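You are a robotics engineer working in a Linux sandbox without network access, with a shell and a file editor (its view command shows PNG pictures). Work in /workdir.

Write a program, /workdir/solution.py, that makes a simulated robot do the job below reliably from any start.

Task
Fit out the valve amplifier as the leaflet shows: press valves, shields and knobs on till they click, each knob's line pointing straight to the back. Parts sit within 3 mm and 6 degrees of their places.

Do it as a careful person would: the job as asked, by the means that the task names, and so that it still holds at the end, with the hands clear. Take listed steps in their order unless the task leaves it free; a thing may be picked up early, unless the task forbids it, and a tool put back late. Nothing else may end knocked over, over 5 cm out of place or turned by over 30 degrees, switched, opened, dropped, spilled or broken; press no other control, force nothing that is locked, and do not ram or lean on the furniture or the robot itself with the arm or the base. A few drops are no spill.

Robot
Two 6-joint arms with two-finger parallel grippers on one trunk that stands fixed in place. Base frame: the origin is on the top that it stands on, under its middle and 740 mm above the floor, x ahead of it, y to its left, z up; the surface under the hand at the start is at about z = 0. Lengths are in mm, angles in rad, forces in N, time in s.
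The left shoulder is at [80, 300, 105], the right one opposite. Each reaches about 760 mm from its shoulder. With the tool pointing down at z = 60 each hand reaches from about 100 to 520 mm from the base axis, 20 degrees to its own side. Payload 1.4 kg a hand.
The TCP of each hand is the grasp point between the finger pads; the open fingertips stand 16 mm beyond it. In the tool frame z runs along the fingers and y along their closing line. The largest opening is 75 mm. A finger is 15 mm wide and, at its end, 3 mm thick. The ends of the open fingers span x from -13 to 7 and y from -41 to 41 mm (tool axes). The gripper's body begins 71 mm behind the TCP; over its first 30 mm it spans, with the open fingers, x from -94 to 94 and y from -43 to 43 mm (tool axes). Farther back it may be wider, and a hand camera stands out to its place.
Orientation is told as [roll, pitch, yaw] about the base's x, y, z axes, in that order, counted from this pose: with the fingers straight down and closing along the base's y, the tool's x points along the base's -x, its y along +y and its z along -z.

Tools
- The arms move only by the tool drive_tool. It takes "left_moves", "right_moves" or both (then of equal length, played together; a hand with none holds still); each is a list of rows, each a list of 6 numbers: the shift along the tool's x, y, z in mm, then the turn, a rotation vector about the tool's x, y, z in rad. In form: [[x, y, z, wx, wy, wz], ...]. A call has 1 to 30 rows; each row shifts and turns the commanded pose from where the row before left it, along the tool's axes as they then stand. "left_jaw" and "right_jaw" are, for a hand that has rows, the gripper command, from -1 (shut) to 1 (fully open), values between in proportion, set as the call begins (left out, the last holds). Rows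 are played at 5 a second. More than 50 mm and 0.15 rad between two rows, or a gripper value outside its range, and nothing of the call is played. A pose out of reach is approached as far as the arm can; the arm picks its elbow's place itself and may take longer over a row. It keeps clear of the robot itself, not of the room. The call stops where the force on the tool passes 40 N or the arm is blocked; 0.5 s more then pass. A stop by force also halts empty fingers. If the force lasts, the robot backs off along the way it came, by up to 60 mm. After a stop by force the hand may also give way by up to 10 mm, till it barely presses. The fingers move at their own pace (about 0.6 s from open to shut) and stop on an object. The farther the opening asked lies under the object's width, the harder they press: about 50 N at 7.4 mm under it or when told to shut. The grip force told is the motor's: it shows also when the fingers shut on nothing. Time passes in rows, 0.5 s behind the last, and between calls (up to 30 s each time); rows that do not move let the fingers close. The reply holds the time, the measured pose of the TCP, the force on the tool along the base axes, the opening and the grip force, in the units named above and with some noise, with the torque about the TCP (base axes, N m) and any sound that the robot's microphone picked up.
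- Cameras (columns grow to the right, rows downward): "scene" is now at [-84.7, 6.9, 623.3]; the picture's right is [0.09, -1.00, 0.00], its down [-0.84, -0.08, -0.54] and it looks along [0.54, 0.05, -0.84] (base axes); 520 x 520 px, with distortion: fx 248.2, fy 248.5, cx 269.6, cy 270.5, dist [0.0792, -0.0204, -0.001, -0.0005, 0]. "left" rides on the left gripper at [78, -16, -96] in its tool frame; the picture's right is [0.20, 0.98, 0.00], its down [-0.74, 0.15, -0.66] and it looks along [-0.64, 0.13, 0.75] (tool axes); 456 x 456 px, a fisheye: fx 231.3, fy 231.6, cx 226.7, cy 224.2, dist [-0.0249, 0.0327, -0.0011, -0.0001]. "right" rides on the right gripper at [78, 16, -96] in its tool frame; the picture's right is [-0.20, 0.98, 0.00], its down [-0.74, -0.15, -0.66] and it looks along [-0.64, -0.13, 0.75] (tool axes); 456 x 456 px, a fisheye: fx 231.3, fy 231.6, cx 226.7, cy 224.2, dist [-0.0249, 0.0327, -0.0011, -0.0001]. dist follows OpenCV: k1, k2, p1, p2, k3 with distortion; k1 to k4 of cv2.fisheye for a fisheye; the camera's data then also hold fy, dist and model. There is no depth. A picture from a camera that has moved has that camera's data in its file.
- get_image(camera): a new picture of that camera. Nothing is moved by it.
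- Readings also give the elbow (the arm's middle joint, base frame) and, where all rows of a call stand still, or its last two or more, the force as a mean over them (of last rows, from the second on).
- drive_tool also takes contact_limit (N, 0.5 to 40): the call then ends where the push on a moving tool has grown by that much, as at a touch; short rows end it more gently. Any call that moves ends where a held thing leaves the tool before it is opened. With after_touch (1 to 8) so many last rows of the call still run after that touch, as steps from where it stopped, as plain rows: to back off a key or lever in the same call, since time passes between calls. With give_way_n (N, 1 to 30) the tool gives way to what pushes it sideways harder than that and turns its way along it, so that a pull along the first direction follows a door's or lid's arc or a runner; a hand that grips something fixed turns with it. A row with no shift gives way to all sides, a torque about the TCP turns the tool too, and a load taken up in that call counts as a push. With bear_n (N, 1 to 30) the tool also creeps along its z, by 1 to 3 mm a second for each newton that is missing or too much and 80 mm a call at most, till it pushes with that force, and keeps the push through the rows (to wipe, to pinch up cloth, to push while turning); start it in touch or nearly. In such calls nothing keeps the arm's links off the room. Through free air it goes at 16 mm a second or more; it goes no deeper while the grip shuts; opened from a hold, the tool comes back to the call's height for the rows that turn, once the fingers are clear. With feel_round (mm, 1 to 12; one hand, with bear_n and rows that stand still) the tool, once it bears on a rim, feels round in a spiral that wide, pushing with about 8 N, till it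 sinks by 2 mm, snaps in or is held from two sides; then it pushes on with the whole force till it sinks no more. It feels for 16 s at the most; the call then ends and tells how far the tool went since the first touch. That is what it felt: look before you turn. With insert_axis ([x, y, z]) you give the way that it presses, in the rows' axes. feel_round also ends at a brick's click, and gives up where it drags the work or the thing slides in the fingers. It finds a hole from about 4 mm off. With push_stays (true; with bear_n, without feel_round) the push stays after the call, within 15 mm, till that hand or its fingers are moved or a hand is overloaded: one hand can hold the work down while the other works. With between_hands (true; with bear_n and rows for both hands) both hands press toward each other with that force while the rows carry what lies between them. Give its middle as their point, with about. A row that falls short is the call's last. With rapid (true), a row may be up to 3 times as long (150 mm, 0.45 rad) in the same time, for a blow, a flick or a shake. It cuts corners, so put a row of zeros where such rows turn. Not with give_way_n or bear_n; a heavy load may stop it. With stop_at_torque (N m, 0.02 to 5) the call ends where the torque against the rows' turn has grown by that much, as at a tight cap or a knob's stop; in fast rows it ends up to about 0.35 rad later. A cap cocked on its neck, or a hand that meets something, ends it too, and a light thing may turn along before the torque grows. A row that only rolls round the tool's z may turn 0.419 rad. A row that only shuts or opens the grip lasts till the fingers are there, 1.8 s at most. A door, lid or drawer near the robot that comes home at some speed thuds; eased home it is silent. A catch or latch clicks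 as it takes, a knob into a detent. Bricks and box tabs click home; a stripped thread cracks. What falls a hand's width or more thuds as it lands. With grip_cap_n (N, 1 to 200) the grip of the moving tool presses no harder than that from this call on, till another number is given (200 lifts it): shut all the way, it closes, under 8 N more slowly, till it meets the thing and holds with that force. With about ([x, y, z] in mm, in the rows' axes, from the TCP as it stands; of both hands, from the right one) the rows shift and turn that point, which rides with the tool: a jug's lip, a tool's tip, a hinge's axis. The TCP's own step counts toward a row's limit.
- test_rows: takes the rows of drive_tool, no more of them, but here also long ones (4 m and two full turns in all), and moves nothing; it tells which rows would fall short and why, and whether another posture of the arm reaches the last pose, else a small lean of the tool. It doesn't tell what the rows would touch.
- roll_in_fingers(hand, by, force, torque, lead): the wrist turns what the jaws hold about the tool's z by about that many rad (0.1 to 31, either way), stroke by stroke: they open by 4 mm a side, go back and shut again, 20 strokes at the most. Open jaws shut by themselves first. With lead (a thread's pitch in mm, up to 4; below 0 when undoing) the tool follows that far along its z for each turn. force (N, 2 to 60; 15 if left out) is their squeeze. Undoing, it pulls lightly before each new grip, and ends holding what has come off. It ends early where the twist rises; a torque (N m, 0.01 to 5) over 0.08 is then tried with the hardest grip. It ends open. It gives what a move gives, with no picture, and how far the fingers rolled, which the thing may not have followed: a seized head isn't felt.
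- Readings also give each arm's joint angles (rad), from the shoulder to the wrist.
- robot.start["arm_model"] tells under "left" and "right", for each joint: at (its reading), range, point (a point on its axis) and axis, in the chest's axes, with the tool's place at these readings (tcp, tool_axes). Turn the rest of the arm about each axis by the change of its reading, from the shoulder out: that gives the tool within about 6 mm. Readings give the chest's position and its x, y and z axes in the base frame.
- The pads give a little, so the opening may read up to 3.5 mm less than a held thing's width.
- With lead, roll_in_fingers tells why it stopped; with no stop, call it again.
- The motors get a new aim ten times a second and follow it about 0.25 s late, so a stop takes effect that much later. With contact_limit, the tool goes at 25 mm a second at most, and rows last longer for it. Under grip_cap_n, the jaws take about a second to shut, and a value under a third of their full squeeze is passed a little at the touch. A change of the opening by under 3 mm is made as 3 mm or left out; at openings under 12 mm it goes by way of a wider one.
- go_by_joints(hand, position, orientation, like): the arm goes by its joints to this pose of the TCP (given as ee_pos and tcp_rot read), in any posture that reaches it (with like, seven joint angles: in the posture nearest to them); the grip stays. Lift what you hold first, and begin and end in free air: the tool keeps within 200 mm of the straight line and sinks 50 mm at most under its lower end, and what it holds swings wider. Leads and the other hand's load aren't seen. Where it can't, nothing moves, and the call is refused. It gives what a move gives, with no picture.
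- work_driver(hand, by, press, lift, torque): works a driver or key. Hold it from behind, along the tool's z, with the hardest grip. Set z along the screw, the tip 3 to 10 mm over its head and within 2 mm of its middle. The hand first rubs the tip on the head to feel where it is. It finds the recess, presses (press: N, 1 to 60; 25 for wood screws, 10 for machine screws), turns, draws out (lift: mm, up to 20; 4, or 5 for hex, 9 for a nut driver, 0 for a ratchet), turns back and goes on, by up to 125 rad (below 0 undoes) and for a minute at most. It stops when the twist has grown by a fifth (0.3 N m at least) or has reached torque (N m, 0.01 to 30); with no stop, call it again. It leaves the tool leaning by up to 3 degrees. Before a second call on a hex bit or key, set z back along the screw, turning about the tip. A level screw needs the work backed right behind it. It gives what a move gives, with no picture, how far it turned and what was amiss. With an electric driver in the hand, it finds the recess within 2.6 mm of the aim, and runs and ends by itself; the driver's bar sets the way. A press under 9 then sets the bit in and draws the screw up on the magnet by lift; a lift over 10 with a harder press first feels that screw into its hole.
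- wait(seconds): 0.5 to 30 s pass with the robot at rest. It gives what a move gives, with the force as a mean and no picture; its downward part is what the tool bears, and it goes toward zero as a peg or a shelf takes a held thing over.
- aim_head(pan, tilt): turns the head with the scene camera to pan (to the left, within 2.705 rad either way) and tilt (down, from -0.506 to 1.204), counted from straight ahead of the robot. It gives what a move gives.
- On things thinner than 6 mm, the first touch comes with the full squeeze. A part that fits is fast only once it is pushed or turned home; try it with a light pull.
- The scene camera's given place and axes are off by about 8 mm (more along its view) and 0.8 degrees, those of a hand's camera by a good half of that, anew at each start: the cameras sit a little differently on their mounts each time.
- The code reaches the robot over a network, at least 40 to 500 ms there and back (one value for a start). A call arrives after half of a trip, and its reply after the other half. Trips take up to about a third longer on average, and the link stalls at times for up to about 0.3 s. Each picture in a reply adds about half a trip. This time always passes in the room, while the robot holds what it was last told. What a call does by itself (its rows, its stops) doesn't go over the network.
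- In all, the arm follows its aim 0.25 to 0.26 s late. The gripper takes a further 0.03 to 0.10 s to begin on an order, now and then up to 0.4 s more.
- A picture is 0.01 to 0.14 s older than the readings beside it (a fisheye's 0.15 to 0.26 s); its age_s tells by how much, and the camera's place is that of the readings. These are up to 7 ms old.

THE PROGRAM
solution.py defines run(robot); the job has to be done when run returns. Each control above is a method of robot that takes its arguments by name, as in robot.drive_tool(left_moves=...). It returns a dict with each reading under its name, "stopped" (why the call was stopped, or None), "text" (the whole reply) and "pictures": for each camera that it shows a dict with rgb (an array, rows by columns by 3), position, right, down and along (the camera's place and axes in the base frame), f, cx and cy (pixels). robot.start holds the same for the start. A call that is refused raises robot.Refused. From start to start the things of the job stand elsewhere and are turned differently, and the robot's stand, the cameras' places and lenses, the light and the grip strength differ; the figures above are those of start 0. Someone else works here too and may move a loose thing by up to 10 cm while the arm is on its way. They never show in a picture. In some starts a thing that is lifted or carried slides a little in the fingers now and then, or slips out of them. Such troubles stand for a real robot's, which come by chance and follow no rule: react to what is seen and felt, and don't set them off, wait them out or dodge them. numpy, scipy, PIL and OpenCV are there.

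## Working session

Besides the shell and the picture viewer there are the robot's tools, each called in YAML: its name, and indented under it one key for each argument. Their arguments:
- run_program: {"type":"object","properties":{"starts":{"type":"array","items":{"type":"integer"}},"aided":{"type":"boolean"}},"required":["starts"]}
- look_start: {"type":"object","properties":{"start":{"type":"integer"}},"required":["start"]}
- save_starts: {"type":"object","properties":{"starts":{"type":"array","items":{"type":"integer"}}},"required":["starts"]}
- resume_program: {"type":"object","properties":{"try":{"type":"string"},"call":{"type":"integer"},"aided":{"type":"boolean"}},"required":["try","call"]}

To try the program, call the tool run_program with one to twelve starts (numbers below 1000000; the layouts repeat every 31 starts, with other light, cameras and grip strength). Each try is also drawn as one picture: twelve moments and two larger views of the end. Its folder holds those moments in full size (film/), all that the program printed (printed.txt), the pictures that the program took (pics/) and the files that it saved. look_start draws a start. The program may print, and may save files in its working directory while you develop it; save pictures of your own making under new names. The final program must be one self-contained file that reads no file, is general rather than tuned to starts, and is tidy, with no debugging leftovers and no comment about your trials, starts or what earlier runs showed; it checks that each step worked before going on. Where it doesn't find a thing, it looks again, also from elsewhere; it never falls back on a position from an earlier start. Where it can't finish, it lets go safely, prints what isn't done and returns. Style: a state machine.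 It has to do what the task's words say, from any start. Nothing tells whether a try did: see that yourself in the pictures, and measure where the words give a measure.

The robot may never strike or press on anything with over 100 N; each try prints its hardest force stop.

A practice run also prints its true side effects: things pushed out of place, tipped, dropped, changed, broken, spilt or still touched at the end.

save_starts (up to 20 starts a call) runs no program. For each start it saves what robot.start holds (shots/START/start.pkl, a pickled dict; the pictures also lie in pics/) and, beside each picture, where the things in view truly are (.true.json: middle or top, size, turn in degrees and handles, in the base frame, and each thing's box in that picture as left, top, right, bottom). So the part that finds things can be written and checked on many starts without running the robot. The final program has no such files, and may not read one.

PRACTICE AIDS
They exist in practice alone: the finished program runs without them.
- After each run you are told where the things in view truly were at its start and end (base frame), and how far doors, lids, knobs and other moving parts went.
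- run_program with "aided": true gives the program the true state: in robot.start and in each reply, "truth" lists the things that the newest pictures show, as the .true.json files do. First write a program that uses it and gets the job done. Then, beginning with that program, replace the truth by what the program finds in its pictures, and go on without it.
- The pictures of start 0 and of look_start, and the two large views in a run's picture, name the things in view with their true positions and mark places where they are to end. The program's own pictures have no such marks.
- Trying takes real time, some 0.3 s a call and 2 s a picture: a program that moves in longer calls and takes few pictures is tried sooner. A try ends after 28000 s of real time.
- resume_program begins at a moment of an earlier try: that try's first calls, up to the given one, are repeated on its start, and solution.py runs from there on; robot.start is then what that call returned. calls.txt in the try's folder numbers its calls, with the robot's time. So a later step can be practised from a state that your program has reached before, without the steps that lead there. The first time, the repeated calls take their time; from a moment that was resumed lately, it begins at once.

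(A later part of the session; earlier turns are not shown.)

View /tmp/a.png

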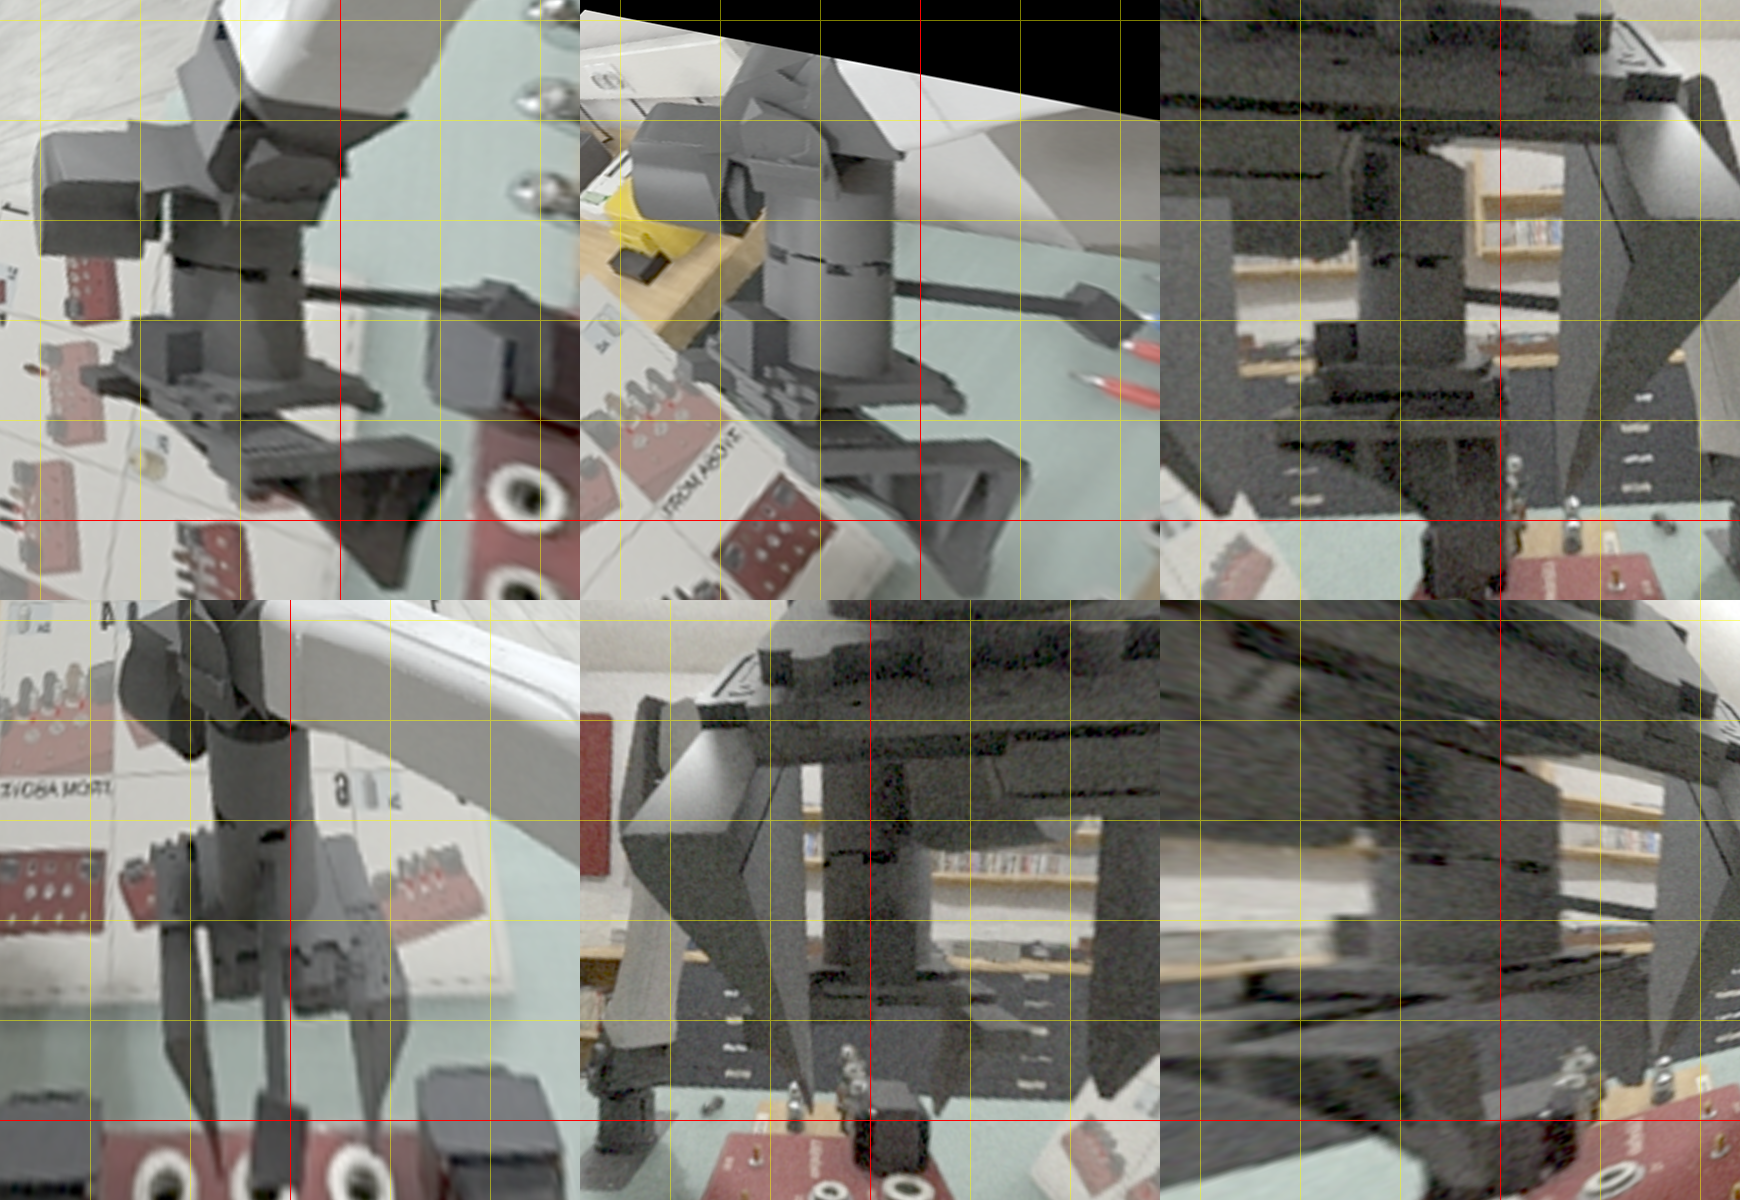

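```bash
cd /workdir && ls -la . dev && cat dev/base.py && cat dev/amp.py
```

```text
.:
total 52
drwxr-xr-x  7 agent agent  4096 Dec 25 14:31 .
drwxr-xr-x 22 root  root   4096 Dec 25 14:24 ..
drwxr-xr-x  2 agent agent  4096 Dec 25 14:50 dev
-rw-r--r--  1 agent agent  1015 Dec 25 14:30 kin.py
-rw-r--r--  1 agent agent   849 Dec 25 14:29 lst.py
-rw-r--r--  1 agent agent   588 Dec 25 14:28 mont.py
drwxr-xr-x  2 agent agent  4096 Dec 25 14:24 pics
drwxr-xr-x 11 agent agent  4096 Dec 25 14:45 runs
drwxr-xr-x 33 agent agent  4096 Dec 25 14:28 shots
-rw-r--r--  1 agent agent 10458 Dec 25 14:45 solution.py
drwxr-xr-x  3 agent agent  4096 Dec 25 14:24 start0

dev:
total 48784
drwxr-xr-x 2 agent agent     4096 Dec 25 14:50 .
drwxr-xr-x 7 agent agent     4096 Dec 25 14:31 ..
-rw-r--r-- 1 agent agent     2906 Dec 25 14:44 amp.py
-rw-r--r-- 1 agent agent     8228 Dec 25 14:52 base.py
-rw-r--r-- 1 agent agent   858339 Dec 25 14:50 cal.pkl
-rw-r--r-- 1 agent agent     1289 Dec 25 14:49 cal1.py
-rw-r--r-- 1 agent agent     2667 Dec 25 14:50 cal2.py
-rw-r--r-- 1 agent agent   788964 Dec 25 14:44 map.pkl
-rw-r--r-- 1 agent agent 24518214 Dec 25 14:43 map0.pkl
-rw-r--r-- 1 agent agent     2886 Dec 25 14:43 meas.py
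-rw-r--r-- 1 agent agent     2275 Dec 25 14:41 mkmap.py
-rw-r--r-- 1 agent agent     2537 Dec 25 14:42 mkmap2.py
-rw-r--r-- 1 agent agent     2542 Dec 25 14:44 mkmap3.py
-rw-r--r-- 1 agent agent 23729332 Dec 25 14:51 pics1.pkl
-rw-r--r-- 1 agent agent     1539 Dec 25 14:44 print.b64
import time, pickle
import numpy as np
import cv2
from scipy.spatial.transform import Rotation

DOWN = np.diag([-1.0, 1.0, -1.0])
def rot(v): return Rotation.from_rotvec(np.asarray(v, float)).as_matrix()
def rotvec(R): return Rotation.from_matrix(R).as_rotvec()
def rpy_to_R(rpy): return Rotation.from_euler('xyz', rpy).as_matrix() @ DOWN
def R_to_rpy(R): return Rotation.from_matrix(R @ DOWN.T).as_euler('xyz')
def pose(R, p):
    T = np.eye(4); T[:3, :3] = R; T[:3, 3] = p; return T
def inv(T):
    return pose(T[:3, :3].T, -T[:3, :3].T @ T[:3, 3])
def read(r, h): return pose(rpy_to_R(r[h + '_tcp_rot']), r[h + '_ee_pos'])
def rows_between(A, B, step=40., turn=0.12, nmin=1):
    w = rotvec(A[:3, :3].T @ B[:3, :3]); d = B[:3, 3] - A[:3, 3]
    n = int(max(nmin, np.ceil(np.linalg.norm(d) / step), np.ceil(np.linalg.norm(w) / turn)))
    return [[*((A[:3, :3] @ rot(w * i / n)).T @ d / n), *(w / n)] for i in range(n)]

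SIDE = {'left': 1.0, 'right': -1.0}
LO = np.array([-2.58, -1.535, 0.035, -1.535, 0.035, -2.059])
HI = np.array([3.01, 2.059, 3.054, 1.535, 3.106, 2.059])
Q0 = np.array([0, 0, np.pi / 2, 0, np.pi / 2, 0])
def chain(h):
    s = SIDE[h]
    P = np.array([[60, 0, 64], [80, 0, 105], [80, 0, 369], [325, 0, 429], [399, 0, 429], [434, 0, 429.]]) + [0, 300 * s, 0]
    A = np.array([[0, 0, -s], [0, 1, 0], [0, 1, 0], [0, 1, 0], [0, 0, s], [-s, 0, 0.]])
    return P, A, pose(np.array([[0, 0, 1], [0, 1, 0], [-1, 0, 0.]]), [565.3, 300 * s, 385.05])
CH = {h: chain(h) for h in SIDE}
def fk(h, q, full=False):
    P, A, M = CH[h]
    T = np.eye(4); ps = []; ax = []; Ts = []
    for i in range(6):
        ps.append(T[:3, :3] @ P[i] + T[:3, 3]); ax.append(T[:3, :3] @ A[i])
        R = cv2.Rodrigues(A[i] * (q[i] - Q0[i]))[0]
        T = T @ pose(R, P[i] - R @ P[i]); Ts.append(T)
    T = T @ M
    return (T, np.array(ps), np.array(ax), Ts) if full else T
def jac(h, q):
    T, ps, ax, _ = fk(h, q, True)
    return T, np.vstack([np.cross(ax, T[:3, 3] - ps).T, ax.T])
def ik(h, T, q):
    q = np.array(q, float)
    for _ in range(40):
        C, J = jac(h, q)
        e = np.r_[(T[:3, 3] - C[:3, 3]) / 200, rotvec(T[:3, :3] @ C[:3, :3].T)]
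        if np.abs(e).max() < 1e-5: break
        J[:3] /= 200
        dq = np.linalg.solve(J.T @ J + 1e-5 * np.eye(6), J.T @ e)
        q += dq / max(1, np.abs(dq).max() / 0.5)
    ok = np.abs(e).max() < 1e-3 and (q > LO + .02).all() and (q < HI - .02).all()
    return q, ok
def joints(r, h): return np.delete(np.array(r[h + '_joint angles']), 2)
def tool(h, p, tilt=0., yaw=None):
    """tilt about the closing line, outward positive; yaw from the arm's own azimuth when None"""
    if yaw is None: yaw = np.arctan2(p[1] - 300 * SIDE[h], p[0] - 60)
    return pose(rot([0, 0, yaw]) @ rot([0, -tilt, 0]) @ DOWN, p)
class Rig:
    def __init__(s, robot):
        s.robot = robot; s.r = robot.start; s.log = []
        s.q = {h: joints(s.r, h) for h in SIDE}
        s.cmd = {h: read(s.r, h) for h in SIDE}
    def go(s, jaw=None, still=1, step=40., test=True, **kw):
        T = {h: kw.pop(h) for h in SIDE if h in kw}
        Q = {}
        for h in T:
            Q[h], ok = ikc(h, T[h]); ok = ok > 0.01
            if not ok: print('UNREACHABLE', h, T[h][:3, 3], Q[h].round(2)); return
        n = 1
        while True:
            rows = {}
            for h in T:
                Ts = [s.cmd[h]] + [fk(h, s.q[h] + (Q[h] - s.q[h]) * (i + 1) / n) for i in range(n)]
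                rows[h] = [[*D[:3, 3], *rotvec(D[:3, :3])] for D in [inv(a) @ b for a, b in zip(Ts, Ts[1:])]]
            a = np.array(list(rows.values()))
            if np.linalg.norm(a[..., :3], axis=-1).max() < step and np.linalg.norm(a[..., 3:], axis=-1).max() < .14: break
            n += 1
        for h in T:
            kw[h + '_moves'] = [[float(x) for x in row] for row in rows[h]] + [[0.] * 6] * still
            if jaw is not None: kw[h + '_jaw'] = jaw
        if test:
            t = s.robot.test_rows(**{k: v for k, v in kw.items() if 'moves' in k})['text']
            if 'short' in t: print('SKIP', [T[h][:3, 3] for h in T], t[:150]); return
        s.r = r = s.robot.drive_tool(**kw)
        if 'out of reach' in r['text']: print('SHORT', [l for l in r['text'].split('\n') if 'reach' in l])
        for h in T:
            s.q[h] = Q[h]; s.cmd[h] = fk(h, Q[h])
        if r['stopped']:
            print('STOPPED', r['stopped'])
            for h in T: s.q[h] = joints(r, h); s.cmd[h] = read(r, h)
        s.log.append(dict(r=r, q=dict(s.q), moved=list(T)))
        return r
    def pic(s, cam):
        p = s.robot.get_image(camera=cam)
        s.log.append(dict(pic=p['pictures'][cam], cam=cam, r=s.r, truth=p.get('truth')))
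        return p['pictures'][cam]

def cam_pose(p):
    R = np.array([p['right'], p['down'], p['along']], float).T
    u, _, vt = np.linalg.svd(R)
    return pose(u @ vt, p['position'])
def project(p, T, X):
    """pixels of base-frame points X for a camera with the lens of p at pose T"""
    c = (np.asarray(X, float) - T[:3, 3]) @ T[:3, :3]
    k = p['dist']
    if p['model'] == 'fisheye':
        r = np.hypot(c[..., 0], c[..., 1]) + 1e-9
        t = np.arctan2(r, c[..., 2]); t2 = t * t
        s = t * (1 + t2 * (k[0] + t2 * (k[1] + t2 * (k[2] + t2 * k[3])))) / r
        x, y = c[..., 0] * s, c[..., 1] * s
    else:
        z = np.maximum(c[..., 2], 1e-3); a, b = c[..., 0] / z, c[..., 1] / z
        r2 = np.minimum(a * a + b * b, 3.0); s = 1 + r2 * (k[0] + r2 * (k[1] + r2 * k[4]))
        x = a * s + 2 * k[2] * a * b + k[3] * (r2 + 2 * a * a); y = b * s + k[2] * (r2 + 2 * b * b) + 2 * k[3] * a * b
    return np.stack([p['f'] * x + p['cx'], p['fy'] * y + p['cy']], -1)
def rays(p, T, uv):
    uv = np.asarray(uv, float); sh = uv.shape[:-1]
    K = np.array([[p['f'], 0, p['cx']], [0, p['fy'], p['cy']], [0, 0, 1.]])
    if p['model'] == 'fisheye':
        x = (uv[..., 0] - p['cx']) / p['f']; y = (uv[..., 1] - p['cy']) / p['fy']
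        rd = np.hypot(x, y) + 1e-9; t = rd.copy(); k = p['dist']
        for _ in range(6):
            t2 = t * t; t = rd / (1 + t2 * (k[0] + t2 * (k[1] + t2 * (k[2] + t2 * k[3]))))
        d = np.stack([x / rd * np.sin(t), y / rd * np.sin(t), np.cos(t)], -1)
    else:
        a = cv2.undistortPoints(uv.reshape(-1, 1, 2), K, np.asarray(p['dist'], float)).reshape(*sh, 2)
        d = np.concatenate([a, np.ones((*sh, 1))], -1); d /= np.linalg.norm(d, axis=-1, keepdims=True)
    return d @ T[:3, :3].T
def on_plane(p, T, uv, z):
    d = rays(p, T, uv); return T[:3, 3] + d * ((z - T[2, 3]) / d[..., 2:3])
def sample(img, uv, inter=cv2.INTER_LINEAR):
    uv = np.asarray(uv, np.float32)
    if uv.ndim == 2: return sample(img, uv[None], inter)[0]
    return cv2.remap(img, uv[..., 0], uv[..., 1], inter)

UPPER, FORE, FORE_BEND = 264.0, np.hypot(245, 60), np.arctan2(60, 245)
def ikc(h, T):
    """closed-form joint angles for tool poses T (..., 4, 4) and their margin to the joint limits"""
    s = SIDE[h]
    x, z = T[..., :3, 0], T[..., :3, 2]
    w = T[..., :3, 3] - 166.3 * z - 44.0 * x - [60, 300 * s, 105]
    az = np.arctan2(w[..., 1], w[..., 0])
    u = np.stack([np.cos(az), np.sin(az), 0 * az], -1); v = np.stack([-np.sin(az), np.cos(az), 0 * az], -1)
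    side = np.arcsin(np.clip((z * v).sum(-1), -1, 1))
    pitch = np.arctan2(-z[..., 2], (z * u).sum(-1))
    n = u * np.sin(pitch)[..., None] + np.array([0, 0, 1.]) * np.cos(pitch)[..., None]
    roll = np.arctan2((x * np.cross(z, -n)).sum(-1), -(x * n).sum(-1))
    r = np.hypot(w[..., 0], w[..., 1]) - 20 - 74 * np.cos(pitch); up = w[..., 2] + 74 * np.sin(pitch)
    d = np.hypot(r, up)
    c = (UPPER ** 2 + d * d - FORE ** 2) / (2 * UPPER * d)
    q1 = np.arctan2(r, up) - np.arccos(np.clip(c, -1, 1))
    fore = np.arctan2(UPPER * np.cos(q1) - up, r - UPPER * np.sin(q1)) + FORE_BEND
    q = np.stack([-s * az, q1, np.pi / 2 + fore - q1, pitch - fore, np.pi / 2 + s * side, -s * roll], -1)
    m = np.minimum(q - LO, HI - q).min(-1)
    return q, np.where(np.abs(c) < 0.995, m, -1.0)

def mount(h):
    s = SIDE[h]; a = np.array([-.6433, .1332 * s, .7539]); r = np.array([.203 * s, .9792, 0])
    a /= np.linalg.norm(a); r -= a * (a @ r); r /= np.linalg.norm(r)
    return pose(np.array([r, np.cross(a, r), a]).T, [78.25, -16.2 * s, -96.1])
from base import *
from scipy.optimize import least_squares
DECK = 50.0
RES = 0.5
X_TOP, Y_TOP = 50.0, 170.0      # the map's corner
MAP_H, MAP_W = 290, 680
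def to_rc(x, y): return (X_TOP - x) / RES, (Y_TOP - y) / RES
WORDS = [(-7.6, 140, 8, 16), (-7.6, 122, 8, 14), (-7.6, 104, 8, 16), (-7.6, -104, 6, 16), (-7.6, -122, 6, 14), (-7.6, -140, 6, 16),
         (33, 55, 5, 21), (33, 0, 5, 17), (33, -55, 5, 17), (-21, 55, 5.5, 9), (-21, 0, 5.5, 9), (-21, -55, 5.5, 9),
         (-81.5, 105, 6, 14), (-81.5, 35, 6, 14), (-81.5, -35, 6, 19), (-81.5, -105, 6, 20)]
for y in (105, 35, -35, -105):
    WORDS += [(-42.5, y, 5.5, 13), (-59, y + 16, 15, 5.5), (-59, y - 16, 15, 5.5)]
def ink_of(rgb):
    return rgb[..., 1].astype(np.float32)
def rectify(p, T, img, pad=0., res=RES):
    gx, gy = np.meshgrid(X_TOP + pad - res * np.arange(int((MAP_H * RES + 2 * pad) / res)), Y_TOP + pad - res * np.arange(int((MAP_W * RES + 2 * pad) / res)), indexing='ij')
    uv = project(p, T, np.stack([gx, gy, 0 * gx + DECK], -1))
    return sample(img, uv, cv2.INTER_CUBIC), uv
def peak(m):
    _, v, _, (c, r) = cv2.minMaxLoc(m)
    if not (0 < r < m.shape[0] - 1 and 0 < c < m.shape[1] - 1): return -1, 0, 0
    f = lambda a, b, c: 0.5 * (a - c) / min(a - 2 * b + c, -1e-9)
    return v, r + f(*m[r - 1:r + 2, c]), c + f(*m[r, c - 1:c + 2])
def match(p, T, M, pad, thr=.55):
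    I, uv = rectify(p, T, ink_of(p['rgb']), pad)
    n = int(pad / RES); out = []
    for k, (x, y, hx, hy) in enumerate(WORDS):
        r0, c0 = (int(round(v)) for v in to_rc(x + hx, y + hy)); r1, c1 = (int(round(v)) for v in to_rc(x - hx, y - hy))
        u = project(p, T, np.array([x, y, DECK]))
        if np.hypot(u[0] - p['cx'], u[1] - p['cy']) > 265 or u.min() < 5 or u.max() > p['rgb'].shape[0] - 5: continue
        v, r, c = peak(cv2.matchTemplate(I[r0:r1 + 2 * n, c0:c1 + 2 * n], M[r0:r1, c0:c1], cv2.TM_CCOEFF_NORMED))
        if v > thr: out.append((k, project(p, T, np.array([x - (r - n) * RES, y - (c - n) * RES, DECK])), v))
    return out
def nudge(T, x): return T @ pose(cv2.Rodrigues(np.asarray(x[:3], float))[0], x[3:])
def pnp(p, T, X, uv, scale=1., prior=.3):
    f = lambda x: np.r_[(project(p, nudge(T, x), X) - uv).ravel(), x * np.array([10, 10, 10, .07, .07, .07]) * prior]
    r = least_squares(f, np.zeros(6), loss='cauchy', f_scale=scale, x_scale=[.01] * 3 + [1] * 3)
    return nudge(T, r.x), np.linalg.norm(r.fun[:-6].reshape(-1, 2), axis=1)
WX = np.array([[w[0], w[1], DECK] for w in WORDS])
def track(p, T, M, first=22.):
    Mb = cv2.GaussianBlur(M, (0, 0), 1.5)
    for pad, sc, thr in ((first, 6, .5), (8, 2, .5), (3, .5, .55), (2, .4, .55)):
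        m = match(p, T, Mb if pad > 5 else M, pad, thr)
        if len(m) < 5: return None, []
        T, e = pnp(p, T, WX[[a[0] for a in m]], np.array([a[1] for a in m]), sc, 1 if pad > 5 else .1)
    return T, [(a[0], a[1], a[2], b) for a, b in zip(m, e) if b < 1.0]
```

```bash
cd /workdir && cat dev/cal2.py && cat lst.py mont.py && cat dev/mkmap3.py && cat dev/meas.py
```

```text
import pickle,sys,glob
sys.path.insert(0,'dev')
from amp import *
np.set_printoptions(precision=2,suppress=True,linewidth=200)
data=pickle.load(open('dev/cal.pkl','rb'))
def mount(h):
    s=SIDE[h];a=np.array([-78,16*s,96.]);a=np.array([-.6433,.1332*s,.7539]);r=np.array([.203*s,.9792,0]);return pose(np.array([r,np.cross(a,r),a]).T,[78.25,-16.2*s,-96.1])
def grav(h,q):
    T,ps,ax,_=fk(h,q,True)
    pts=[(1,(ps[1]+ps[2])/2,.8),(1,ps[2],.6),(2,(ps[2]+ps[3])/2,.5),(2,ps[3],.4),(3,ps[4],.45),(4,ps[5],.35),(5,(T@[-40,0,-90,1])[:3],.6)]
    return np.array([sum(ax[i]@np.cross(p-ps[i],[0,0,-m*9.81e-3]) for l,p,m in pts if l>=i) for i in range(6)])
def fit(D,use,verbose=True):
    h=D[0]['h'];Q=[ikc(h,d['C']@inv(mount(h)))[0] for d in D];G=[grav(h,q) for q in Q]
    J=[jac(h,q) for q in Q]
    A=[];b=[];names=[]
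    for d,q,g,(T,Jq) in zip(D,Q,G,J):
        C=d['C'];r=C[:3,3]-T[:3,3];Jc=Jq.copy();Jc[:3]+=np.cross(Jq[3:].T,r).T
        sk=lambda v:np.cross(np.eye(3),v)
        cols={'off':Jc*.01745,'mount':np.block([[C[:3,:3]@mount(h)[:3,:3].T,np.zeros((3,3))],[np.zeros((3,3)),.01745*C[:3,:3]@mount(h)[:3,:3].T]]),
          'flex':Jc*g*.01745,'back':Jc*d['dirn']*.01745,'gsign':Jc*np.tanh(g/.1)*.01745,'scale':Jc*(q-np.mean(Q,0))*.01745,
          'shift':np.eye(6)[:,:3],'tilt':np.vstack([sk(C[:3,3]-[60,300*SIDE[h],0]).T@np.eye(3)*-1*-1,np.eye(3)])[:,:2]*.01745,'z':np.eye(6)[:,2:3],
          'sin':np.hstack([Jc*np.sin(2*q),Jc*np.cos(2*q)])*.01745,'lag':Jc*(d['cmd']-q)*.01745/.02}
        A.append(np.hstack([cols[u] for u in use]));b.append(np.r_[d['T'][:3,3]-C[:3,3],rotvec(d['T'][:3,:3]@C[:3,:3].T)])
    W=np.array([1,1,1,200,200,200.])
    A=np.array(A)*W[None,:,None];b=np.array(b)*W;n=A.shape[2];w=np.ones(len(D))
    for it in range(4):
        x=np.linalg.lstsq(np.vstack([(A*w[:,None,None]).reshape(-1,n),np.eye(n)*.1]),np.r_[(b*w[:,None]).ravel(),np.zeros(n)],rcond=None)[0]
        e=b-A@x;en=np.linalg.norm(e,axis=1);w=1/np.sqrt(1+(en/(2*np.median(en)))**4)
    s='';i=0
    for u in use: k=cols[u].shape[1];s+=f' {u}{x[i:i+k]}';i+=k
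    print(D[0]['run'],h,'res',1.48*np.median(np.abs(e),0),s if verbose else '')
    return e
if __name__=='__main__':
  for use,v in ((['off','mount','z'],0),(['off','mount','z','flex'],0),(['off','mount','z','flex','back'],0),(['off','mount','z','flex','back','gsign'],0),(['off','mount','z','flex','back','scale'],0),(['off','mount','shift','tilt','flex','back'],0),(['off','mount','shift','tilt','flex','back','gsign','scale'],1)):
    print(use)
    for run in ('008_start3','008_start8','008_start15'):
        for h in SIDE: fit([d for d in data if d['run']==run and d['h']==h and d['n']>=12],use,v)
import json,sys
short={'small preamp valve':'pre','valve shield':'shd','power valve':'pow','rectifier valve':'rec','control knob':'knb','valve board':'VB'}
names=set()
for i in range(31):
    T={}
    for c in ['scene','left','right']:
        for t in json.load(open(f'shots/{i}/pics/000_{c}.true.json'))['things']:
            T[(t['name'],tuple(t['centre']))]=t
            names.add(t['name'])
    s=f'{i}: '
    cnt={}
    for k in sorted(T):
        t=T[k]
        if t['name'] in short:
            cnt[short[t['name']]]=cnt.get(short[t['name']],0)+1
            if t['tilt']!=0 or t['name']=='valve board' or (t['name']=='valve shield'):
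                s+=f"{short[t['name']]}({t['centre'][0]:.0f},{t['centre'][1]:.0f},{t['centre'][2]:.0f} y{t['yaw']:.0f} t{t['tilt']}) "
    print(s,''.join(f'{k}{v}' for k,v in cnt.items()))
print(names)
import sys
from PIL import Image, ImageDraw
def mont(files,out,crop=None,scale=2,cols=2,labels=None):
    ims=[]
    for i,f in enumerate(files):
        im=Image.open(f).convert('RGB')
        if crop: im=im.crop(crop)
        im=im.resize((int(im.width*scale),int(im.height*scale)),Image.LANCZOS)
        ImageDraw.Draw(im).text((3,3),labels[i] if labels else f[-28:],fill=(255,255,0))
        ims.append(im)
    w,h=ims[0].size
    rows=(len(ims)+cols-1)//cols
    M=Image.new('RGB',(w*cols,h*rows))
    for i,im in enumerate(ims): M.paste(im,((i%cols)*w,(i//cols)*h))
    M.save(out)
import pickle,sys,glob,base64
sys.path.insert(0,'dev')
from amp import *
from PIL import Image
np.set_printoptions(precision=2,suppress=True,linewidth=200)
pics=pickle.load(open('dev/pics1.pkl','rb'))
M0,old=pickle.load(open('dev/map0.pkl','rb'))
num=[];W=[]
for p,T in pics:
    I,uv=rectify(p,T,ink_of(p['rgb']))
    rgb=sample(p['rgb'],uv).astype(np.float32)
    num.append((I,uv,rgb))
def build(M):
    A=[];W=[]
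    for (I,uv,rgb),(p,T) in zip(num,pics):
        bg=cv2.medianBlur(np.clip(I,0,255).astype(np.uint8),31).astype(np.float32)
        du=np.linalg.norm(np.gradient(uv,axis=0),axis=-1);dv=np.linalg.norm(np.gradient(uv,axis=1),axis=-1)
        J=np.clip((I-bg)/(bg+5),-.3,5);w=np.zeros_like(I)
        for k,u,v in match(p,T,M,3,.6):
            x,y,hx,hy=WORDS[k];r0,c0=(int(round(v)) for v in to_rc(x+hx,y+hy));r1,c1=(int(round(v)) for v in to_rc(x-hx,y-hy))
            w[r0:r1,c0:c1]=(v-.6)**2
        A.append(J);W.append(w*np.minimum(np.minimum(du,dv),.8)**6)
    A=np.array(A);W=np.array(W);return ((A*W).sum(0)/(W.sum(0)+1e-12)).astype(np.float32)
s=0.98687;gx,gy=np.meshgrid(X_TOP-RES*np.arange(MAP_H),Y_TOP-RES*np.arange(MAP_W),indexing='ij')
r,c=to_rc((gx+58)/s-59.07,gy/s-.41)
M=build(sample(M0,np.stack([c,r],-1)))
M[int(to_rc(33+5,0)[0]):int(to_rc(33-5,0)[0]),340+110-34:340+110+34]=M[int(to_rc(33+5,0)[0]):int(to_rc(33-5,0)[0]),340-34:340+34]
# binary
loc=cv2.GaussianBlur(cv2.dilate(M,np.ones((15,15))),(0,0),4)
B=((M>.45*loc)&(M>.3))
for y in (105,35,-35,-105): B[np.hypot(gx+58,gy-y)<20]=0
B=B.astype(np.uint8)*255
ok,buf=cv2.imencode('.png',B,[cv2.IMWRITE_PNG_BILEVEL,1,cv2.IMWRITE_PNG_COMPRESSION,9]);print(len(buf))
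import zlib,lzma
print(len(zlib.compress(np.packbits(B>0).tobytes(),9)),len(zlib.compress(np.packbits(B.T>0).tobytes(),9)))
open('dev/print.b64','w').write(base64.b85encode(zlib.compress(np.packbits(B>0).tobytes(),9)).decode())
F=B.astype(np.float32)/255
for y in (105,35,-35,-105):
    for a in np.radians(np.arange(-135,136,27)):
        along=(gx+58)*np.cos(a)+(gy-y)*np.sin(a);across=-(gx+58)*np.sin(a)+(gy-y)*np.cos(a)
        F+=np.clip(1.3-np.abs(across)/.5,0,1)*np.clip(3.5-np.abs(along-17.5)/.5,0,1)
F=cv2.GaussianBlur(F.astype(np.float32),(0,0),.8)
pickle.dump(F,open('dev/map.pkl','wb'))
E=[];D={}
new=[]
for p,T in pics:
    T2,m=track(p,T,F,6.);E.append((len(m),np.mean([a[3] for a in m]).round(2),np.linalg.norm(T2[:3,3]-T[:3,3]).round(2)));new.append((p,T2))
print(np.array(E).T)
Image.fromarray(np.vstack([np.clip(M*90+20,0,255),F*255]).astype(np.uint8)).save('/tmp/a.png')
import pickle,sys,glob
sys.path.insert(0,'dev')
from amp import *
from PIL import Image
np.set_printoptions(precision=2,suppress=True,linewidth=200)
M,pics=pickle.load(open('dev/map0.pkl','rb'))
# tick ring centres
from scipy import ndimage as ni
cs=[]
for y in (105.8,34.8,-36.2,-107):
    pts=[]
    for a in np.radians(np.arange(-135,136,27)):
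        r,c=to_rc(-59.2+17.6*np.cos(a),y+17.6*np.sin(a));r=int(round(r));c=int(round(c))
        w=np.clip(M[r-5:r+6,c-5:c+6]-.15,0,9);cm=ni.center_of_mass(w)
        pts.append([X_TOP-(r-5+cm[0])*RES,Y_TOP-(c-5+cm[1])*RES,np.cos(a),np.sin(a)])
    pts=np.array(pts)
    r=least_squares(lambda x:(pts[:,:2]-x[:2]-x[2]*pts[:,2:]).ravel(),[-59,y,17],loss='cauchy',f_scale=.1);print(r.x,np.median(np.abs(r.fun)));cs.append(r.x)
cs=np.array(cs);s=210/(cs[0,1]-cs[3,1]);ang=np.polyfit(cs[:,1],cs[:,0],1)[0];print(s,ang)
R=rot([0,0,ang]);c0=np.r_[cs[:,:2].mean(0),DECK]
new=[(p,pose(R@T[:3,:3],s*R@(T[:3,3]-c0)+[-58,0,DECK])) for p,T in pics]
pickle.dump(new,open('dev/pics1.pkl','wb'))
def edges(p,T,X,Xo,rng=3.,ch=1,sign=0):
    u=project(p,T,X);n=project(p,T,Xo)-u;n/=np.linalg.norm(n,axis=-1,keepdims=True)
    return u,n
def fit_circle(c,rad,sign,ch=1,near=170,free=(0,1,2,3)):
    x=np.r_[c,rad].astype(float);a=np.linspace(0,2*np.pi,36,endpoint=False);D=np.c_[np.cos(a),np.sin(a),0*a];Dt=np.c_[-np.sin(a),np.cos(a),0*a]
    for rg in (5,3,2,1.5):
        obs=[]
        for p,T in new:
            if np.linalg.norm(T[:3,3]-x[:3])>near: continue
            X=x[:3]+x[3]*D;u=project(p,T,X);t=project(p,T,X+.1*Dt)-u;n=np.c_[t[:,1],-t[:,0]];n/=np.linalg.norm(n,axis=1,keepdims=True)
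            n*=np.sign((n*(u-u.mean(0))).sum(1))[:,None]
            if np.hypot(*(u.mean(0)-226))>230 or u.min()<8 or u.max()>448: continue
            o=np.arange(-rg,rg+.01,.25);pr=sample(p['rgb'][...,ch].astype(np.float32),u[:,None]+o[None,:,None]*n[:,None],cv2.INTER_CUBIC)
            g=sign*np.gradient(pr,axis=1)*4;k=g.argmax(1);ok=(g.max(1)>12)&(k>0)&(k<len(o)-1)
            obs.append((p,T,D[ok],(u+o[k][:,None]*n)[ok],n[ok]))
        r=least_squares(lambda x:np.concatenate([((project(p,T,x[:3]+x[3]*D_)-u)*n).sum(1) for p,T,D_,u,n in obs]),x,loss='cauchy',f_scale=.3);x=r.x
    return x,len(obs),np.median(np.abs(r.fun)).round(2)
if __name__=='__main__':
  for y in (55,0,-55):
    print('V out',fit_circle([3,y,61],12.5,-1),'in',fit_circle([3,y,61],6.5,1),'flange',fit_circle([3,y,52],16.5,-1))
    print('P out',fit_circle([58,y,64],18,-1),'in',fit_circle([58,y,64],10,1))
  for y in (105,35,-35,-105): print('shaft',fit_circle([-58,y,68],2.7,-1))
  out=[]
  for i in (1,6,8,13):
    p,T=new[i];gx,gy=np.meshgrid(np.arange(110,-110,-.5),np.arange(190,-190,-.5),indexing='ij')
    out.append(sample(p['rgb'],project(p,T,np.stack([gx,gy,0*gx+DECK],-1))))
  Image.fromarray(np.vstack([np.hstack(out[:2]),np.hstack(out[2:])])).save('/tmp/a.png')
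```

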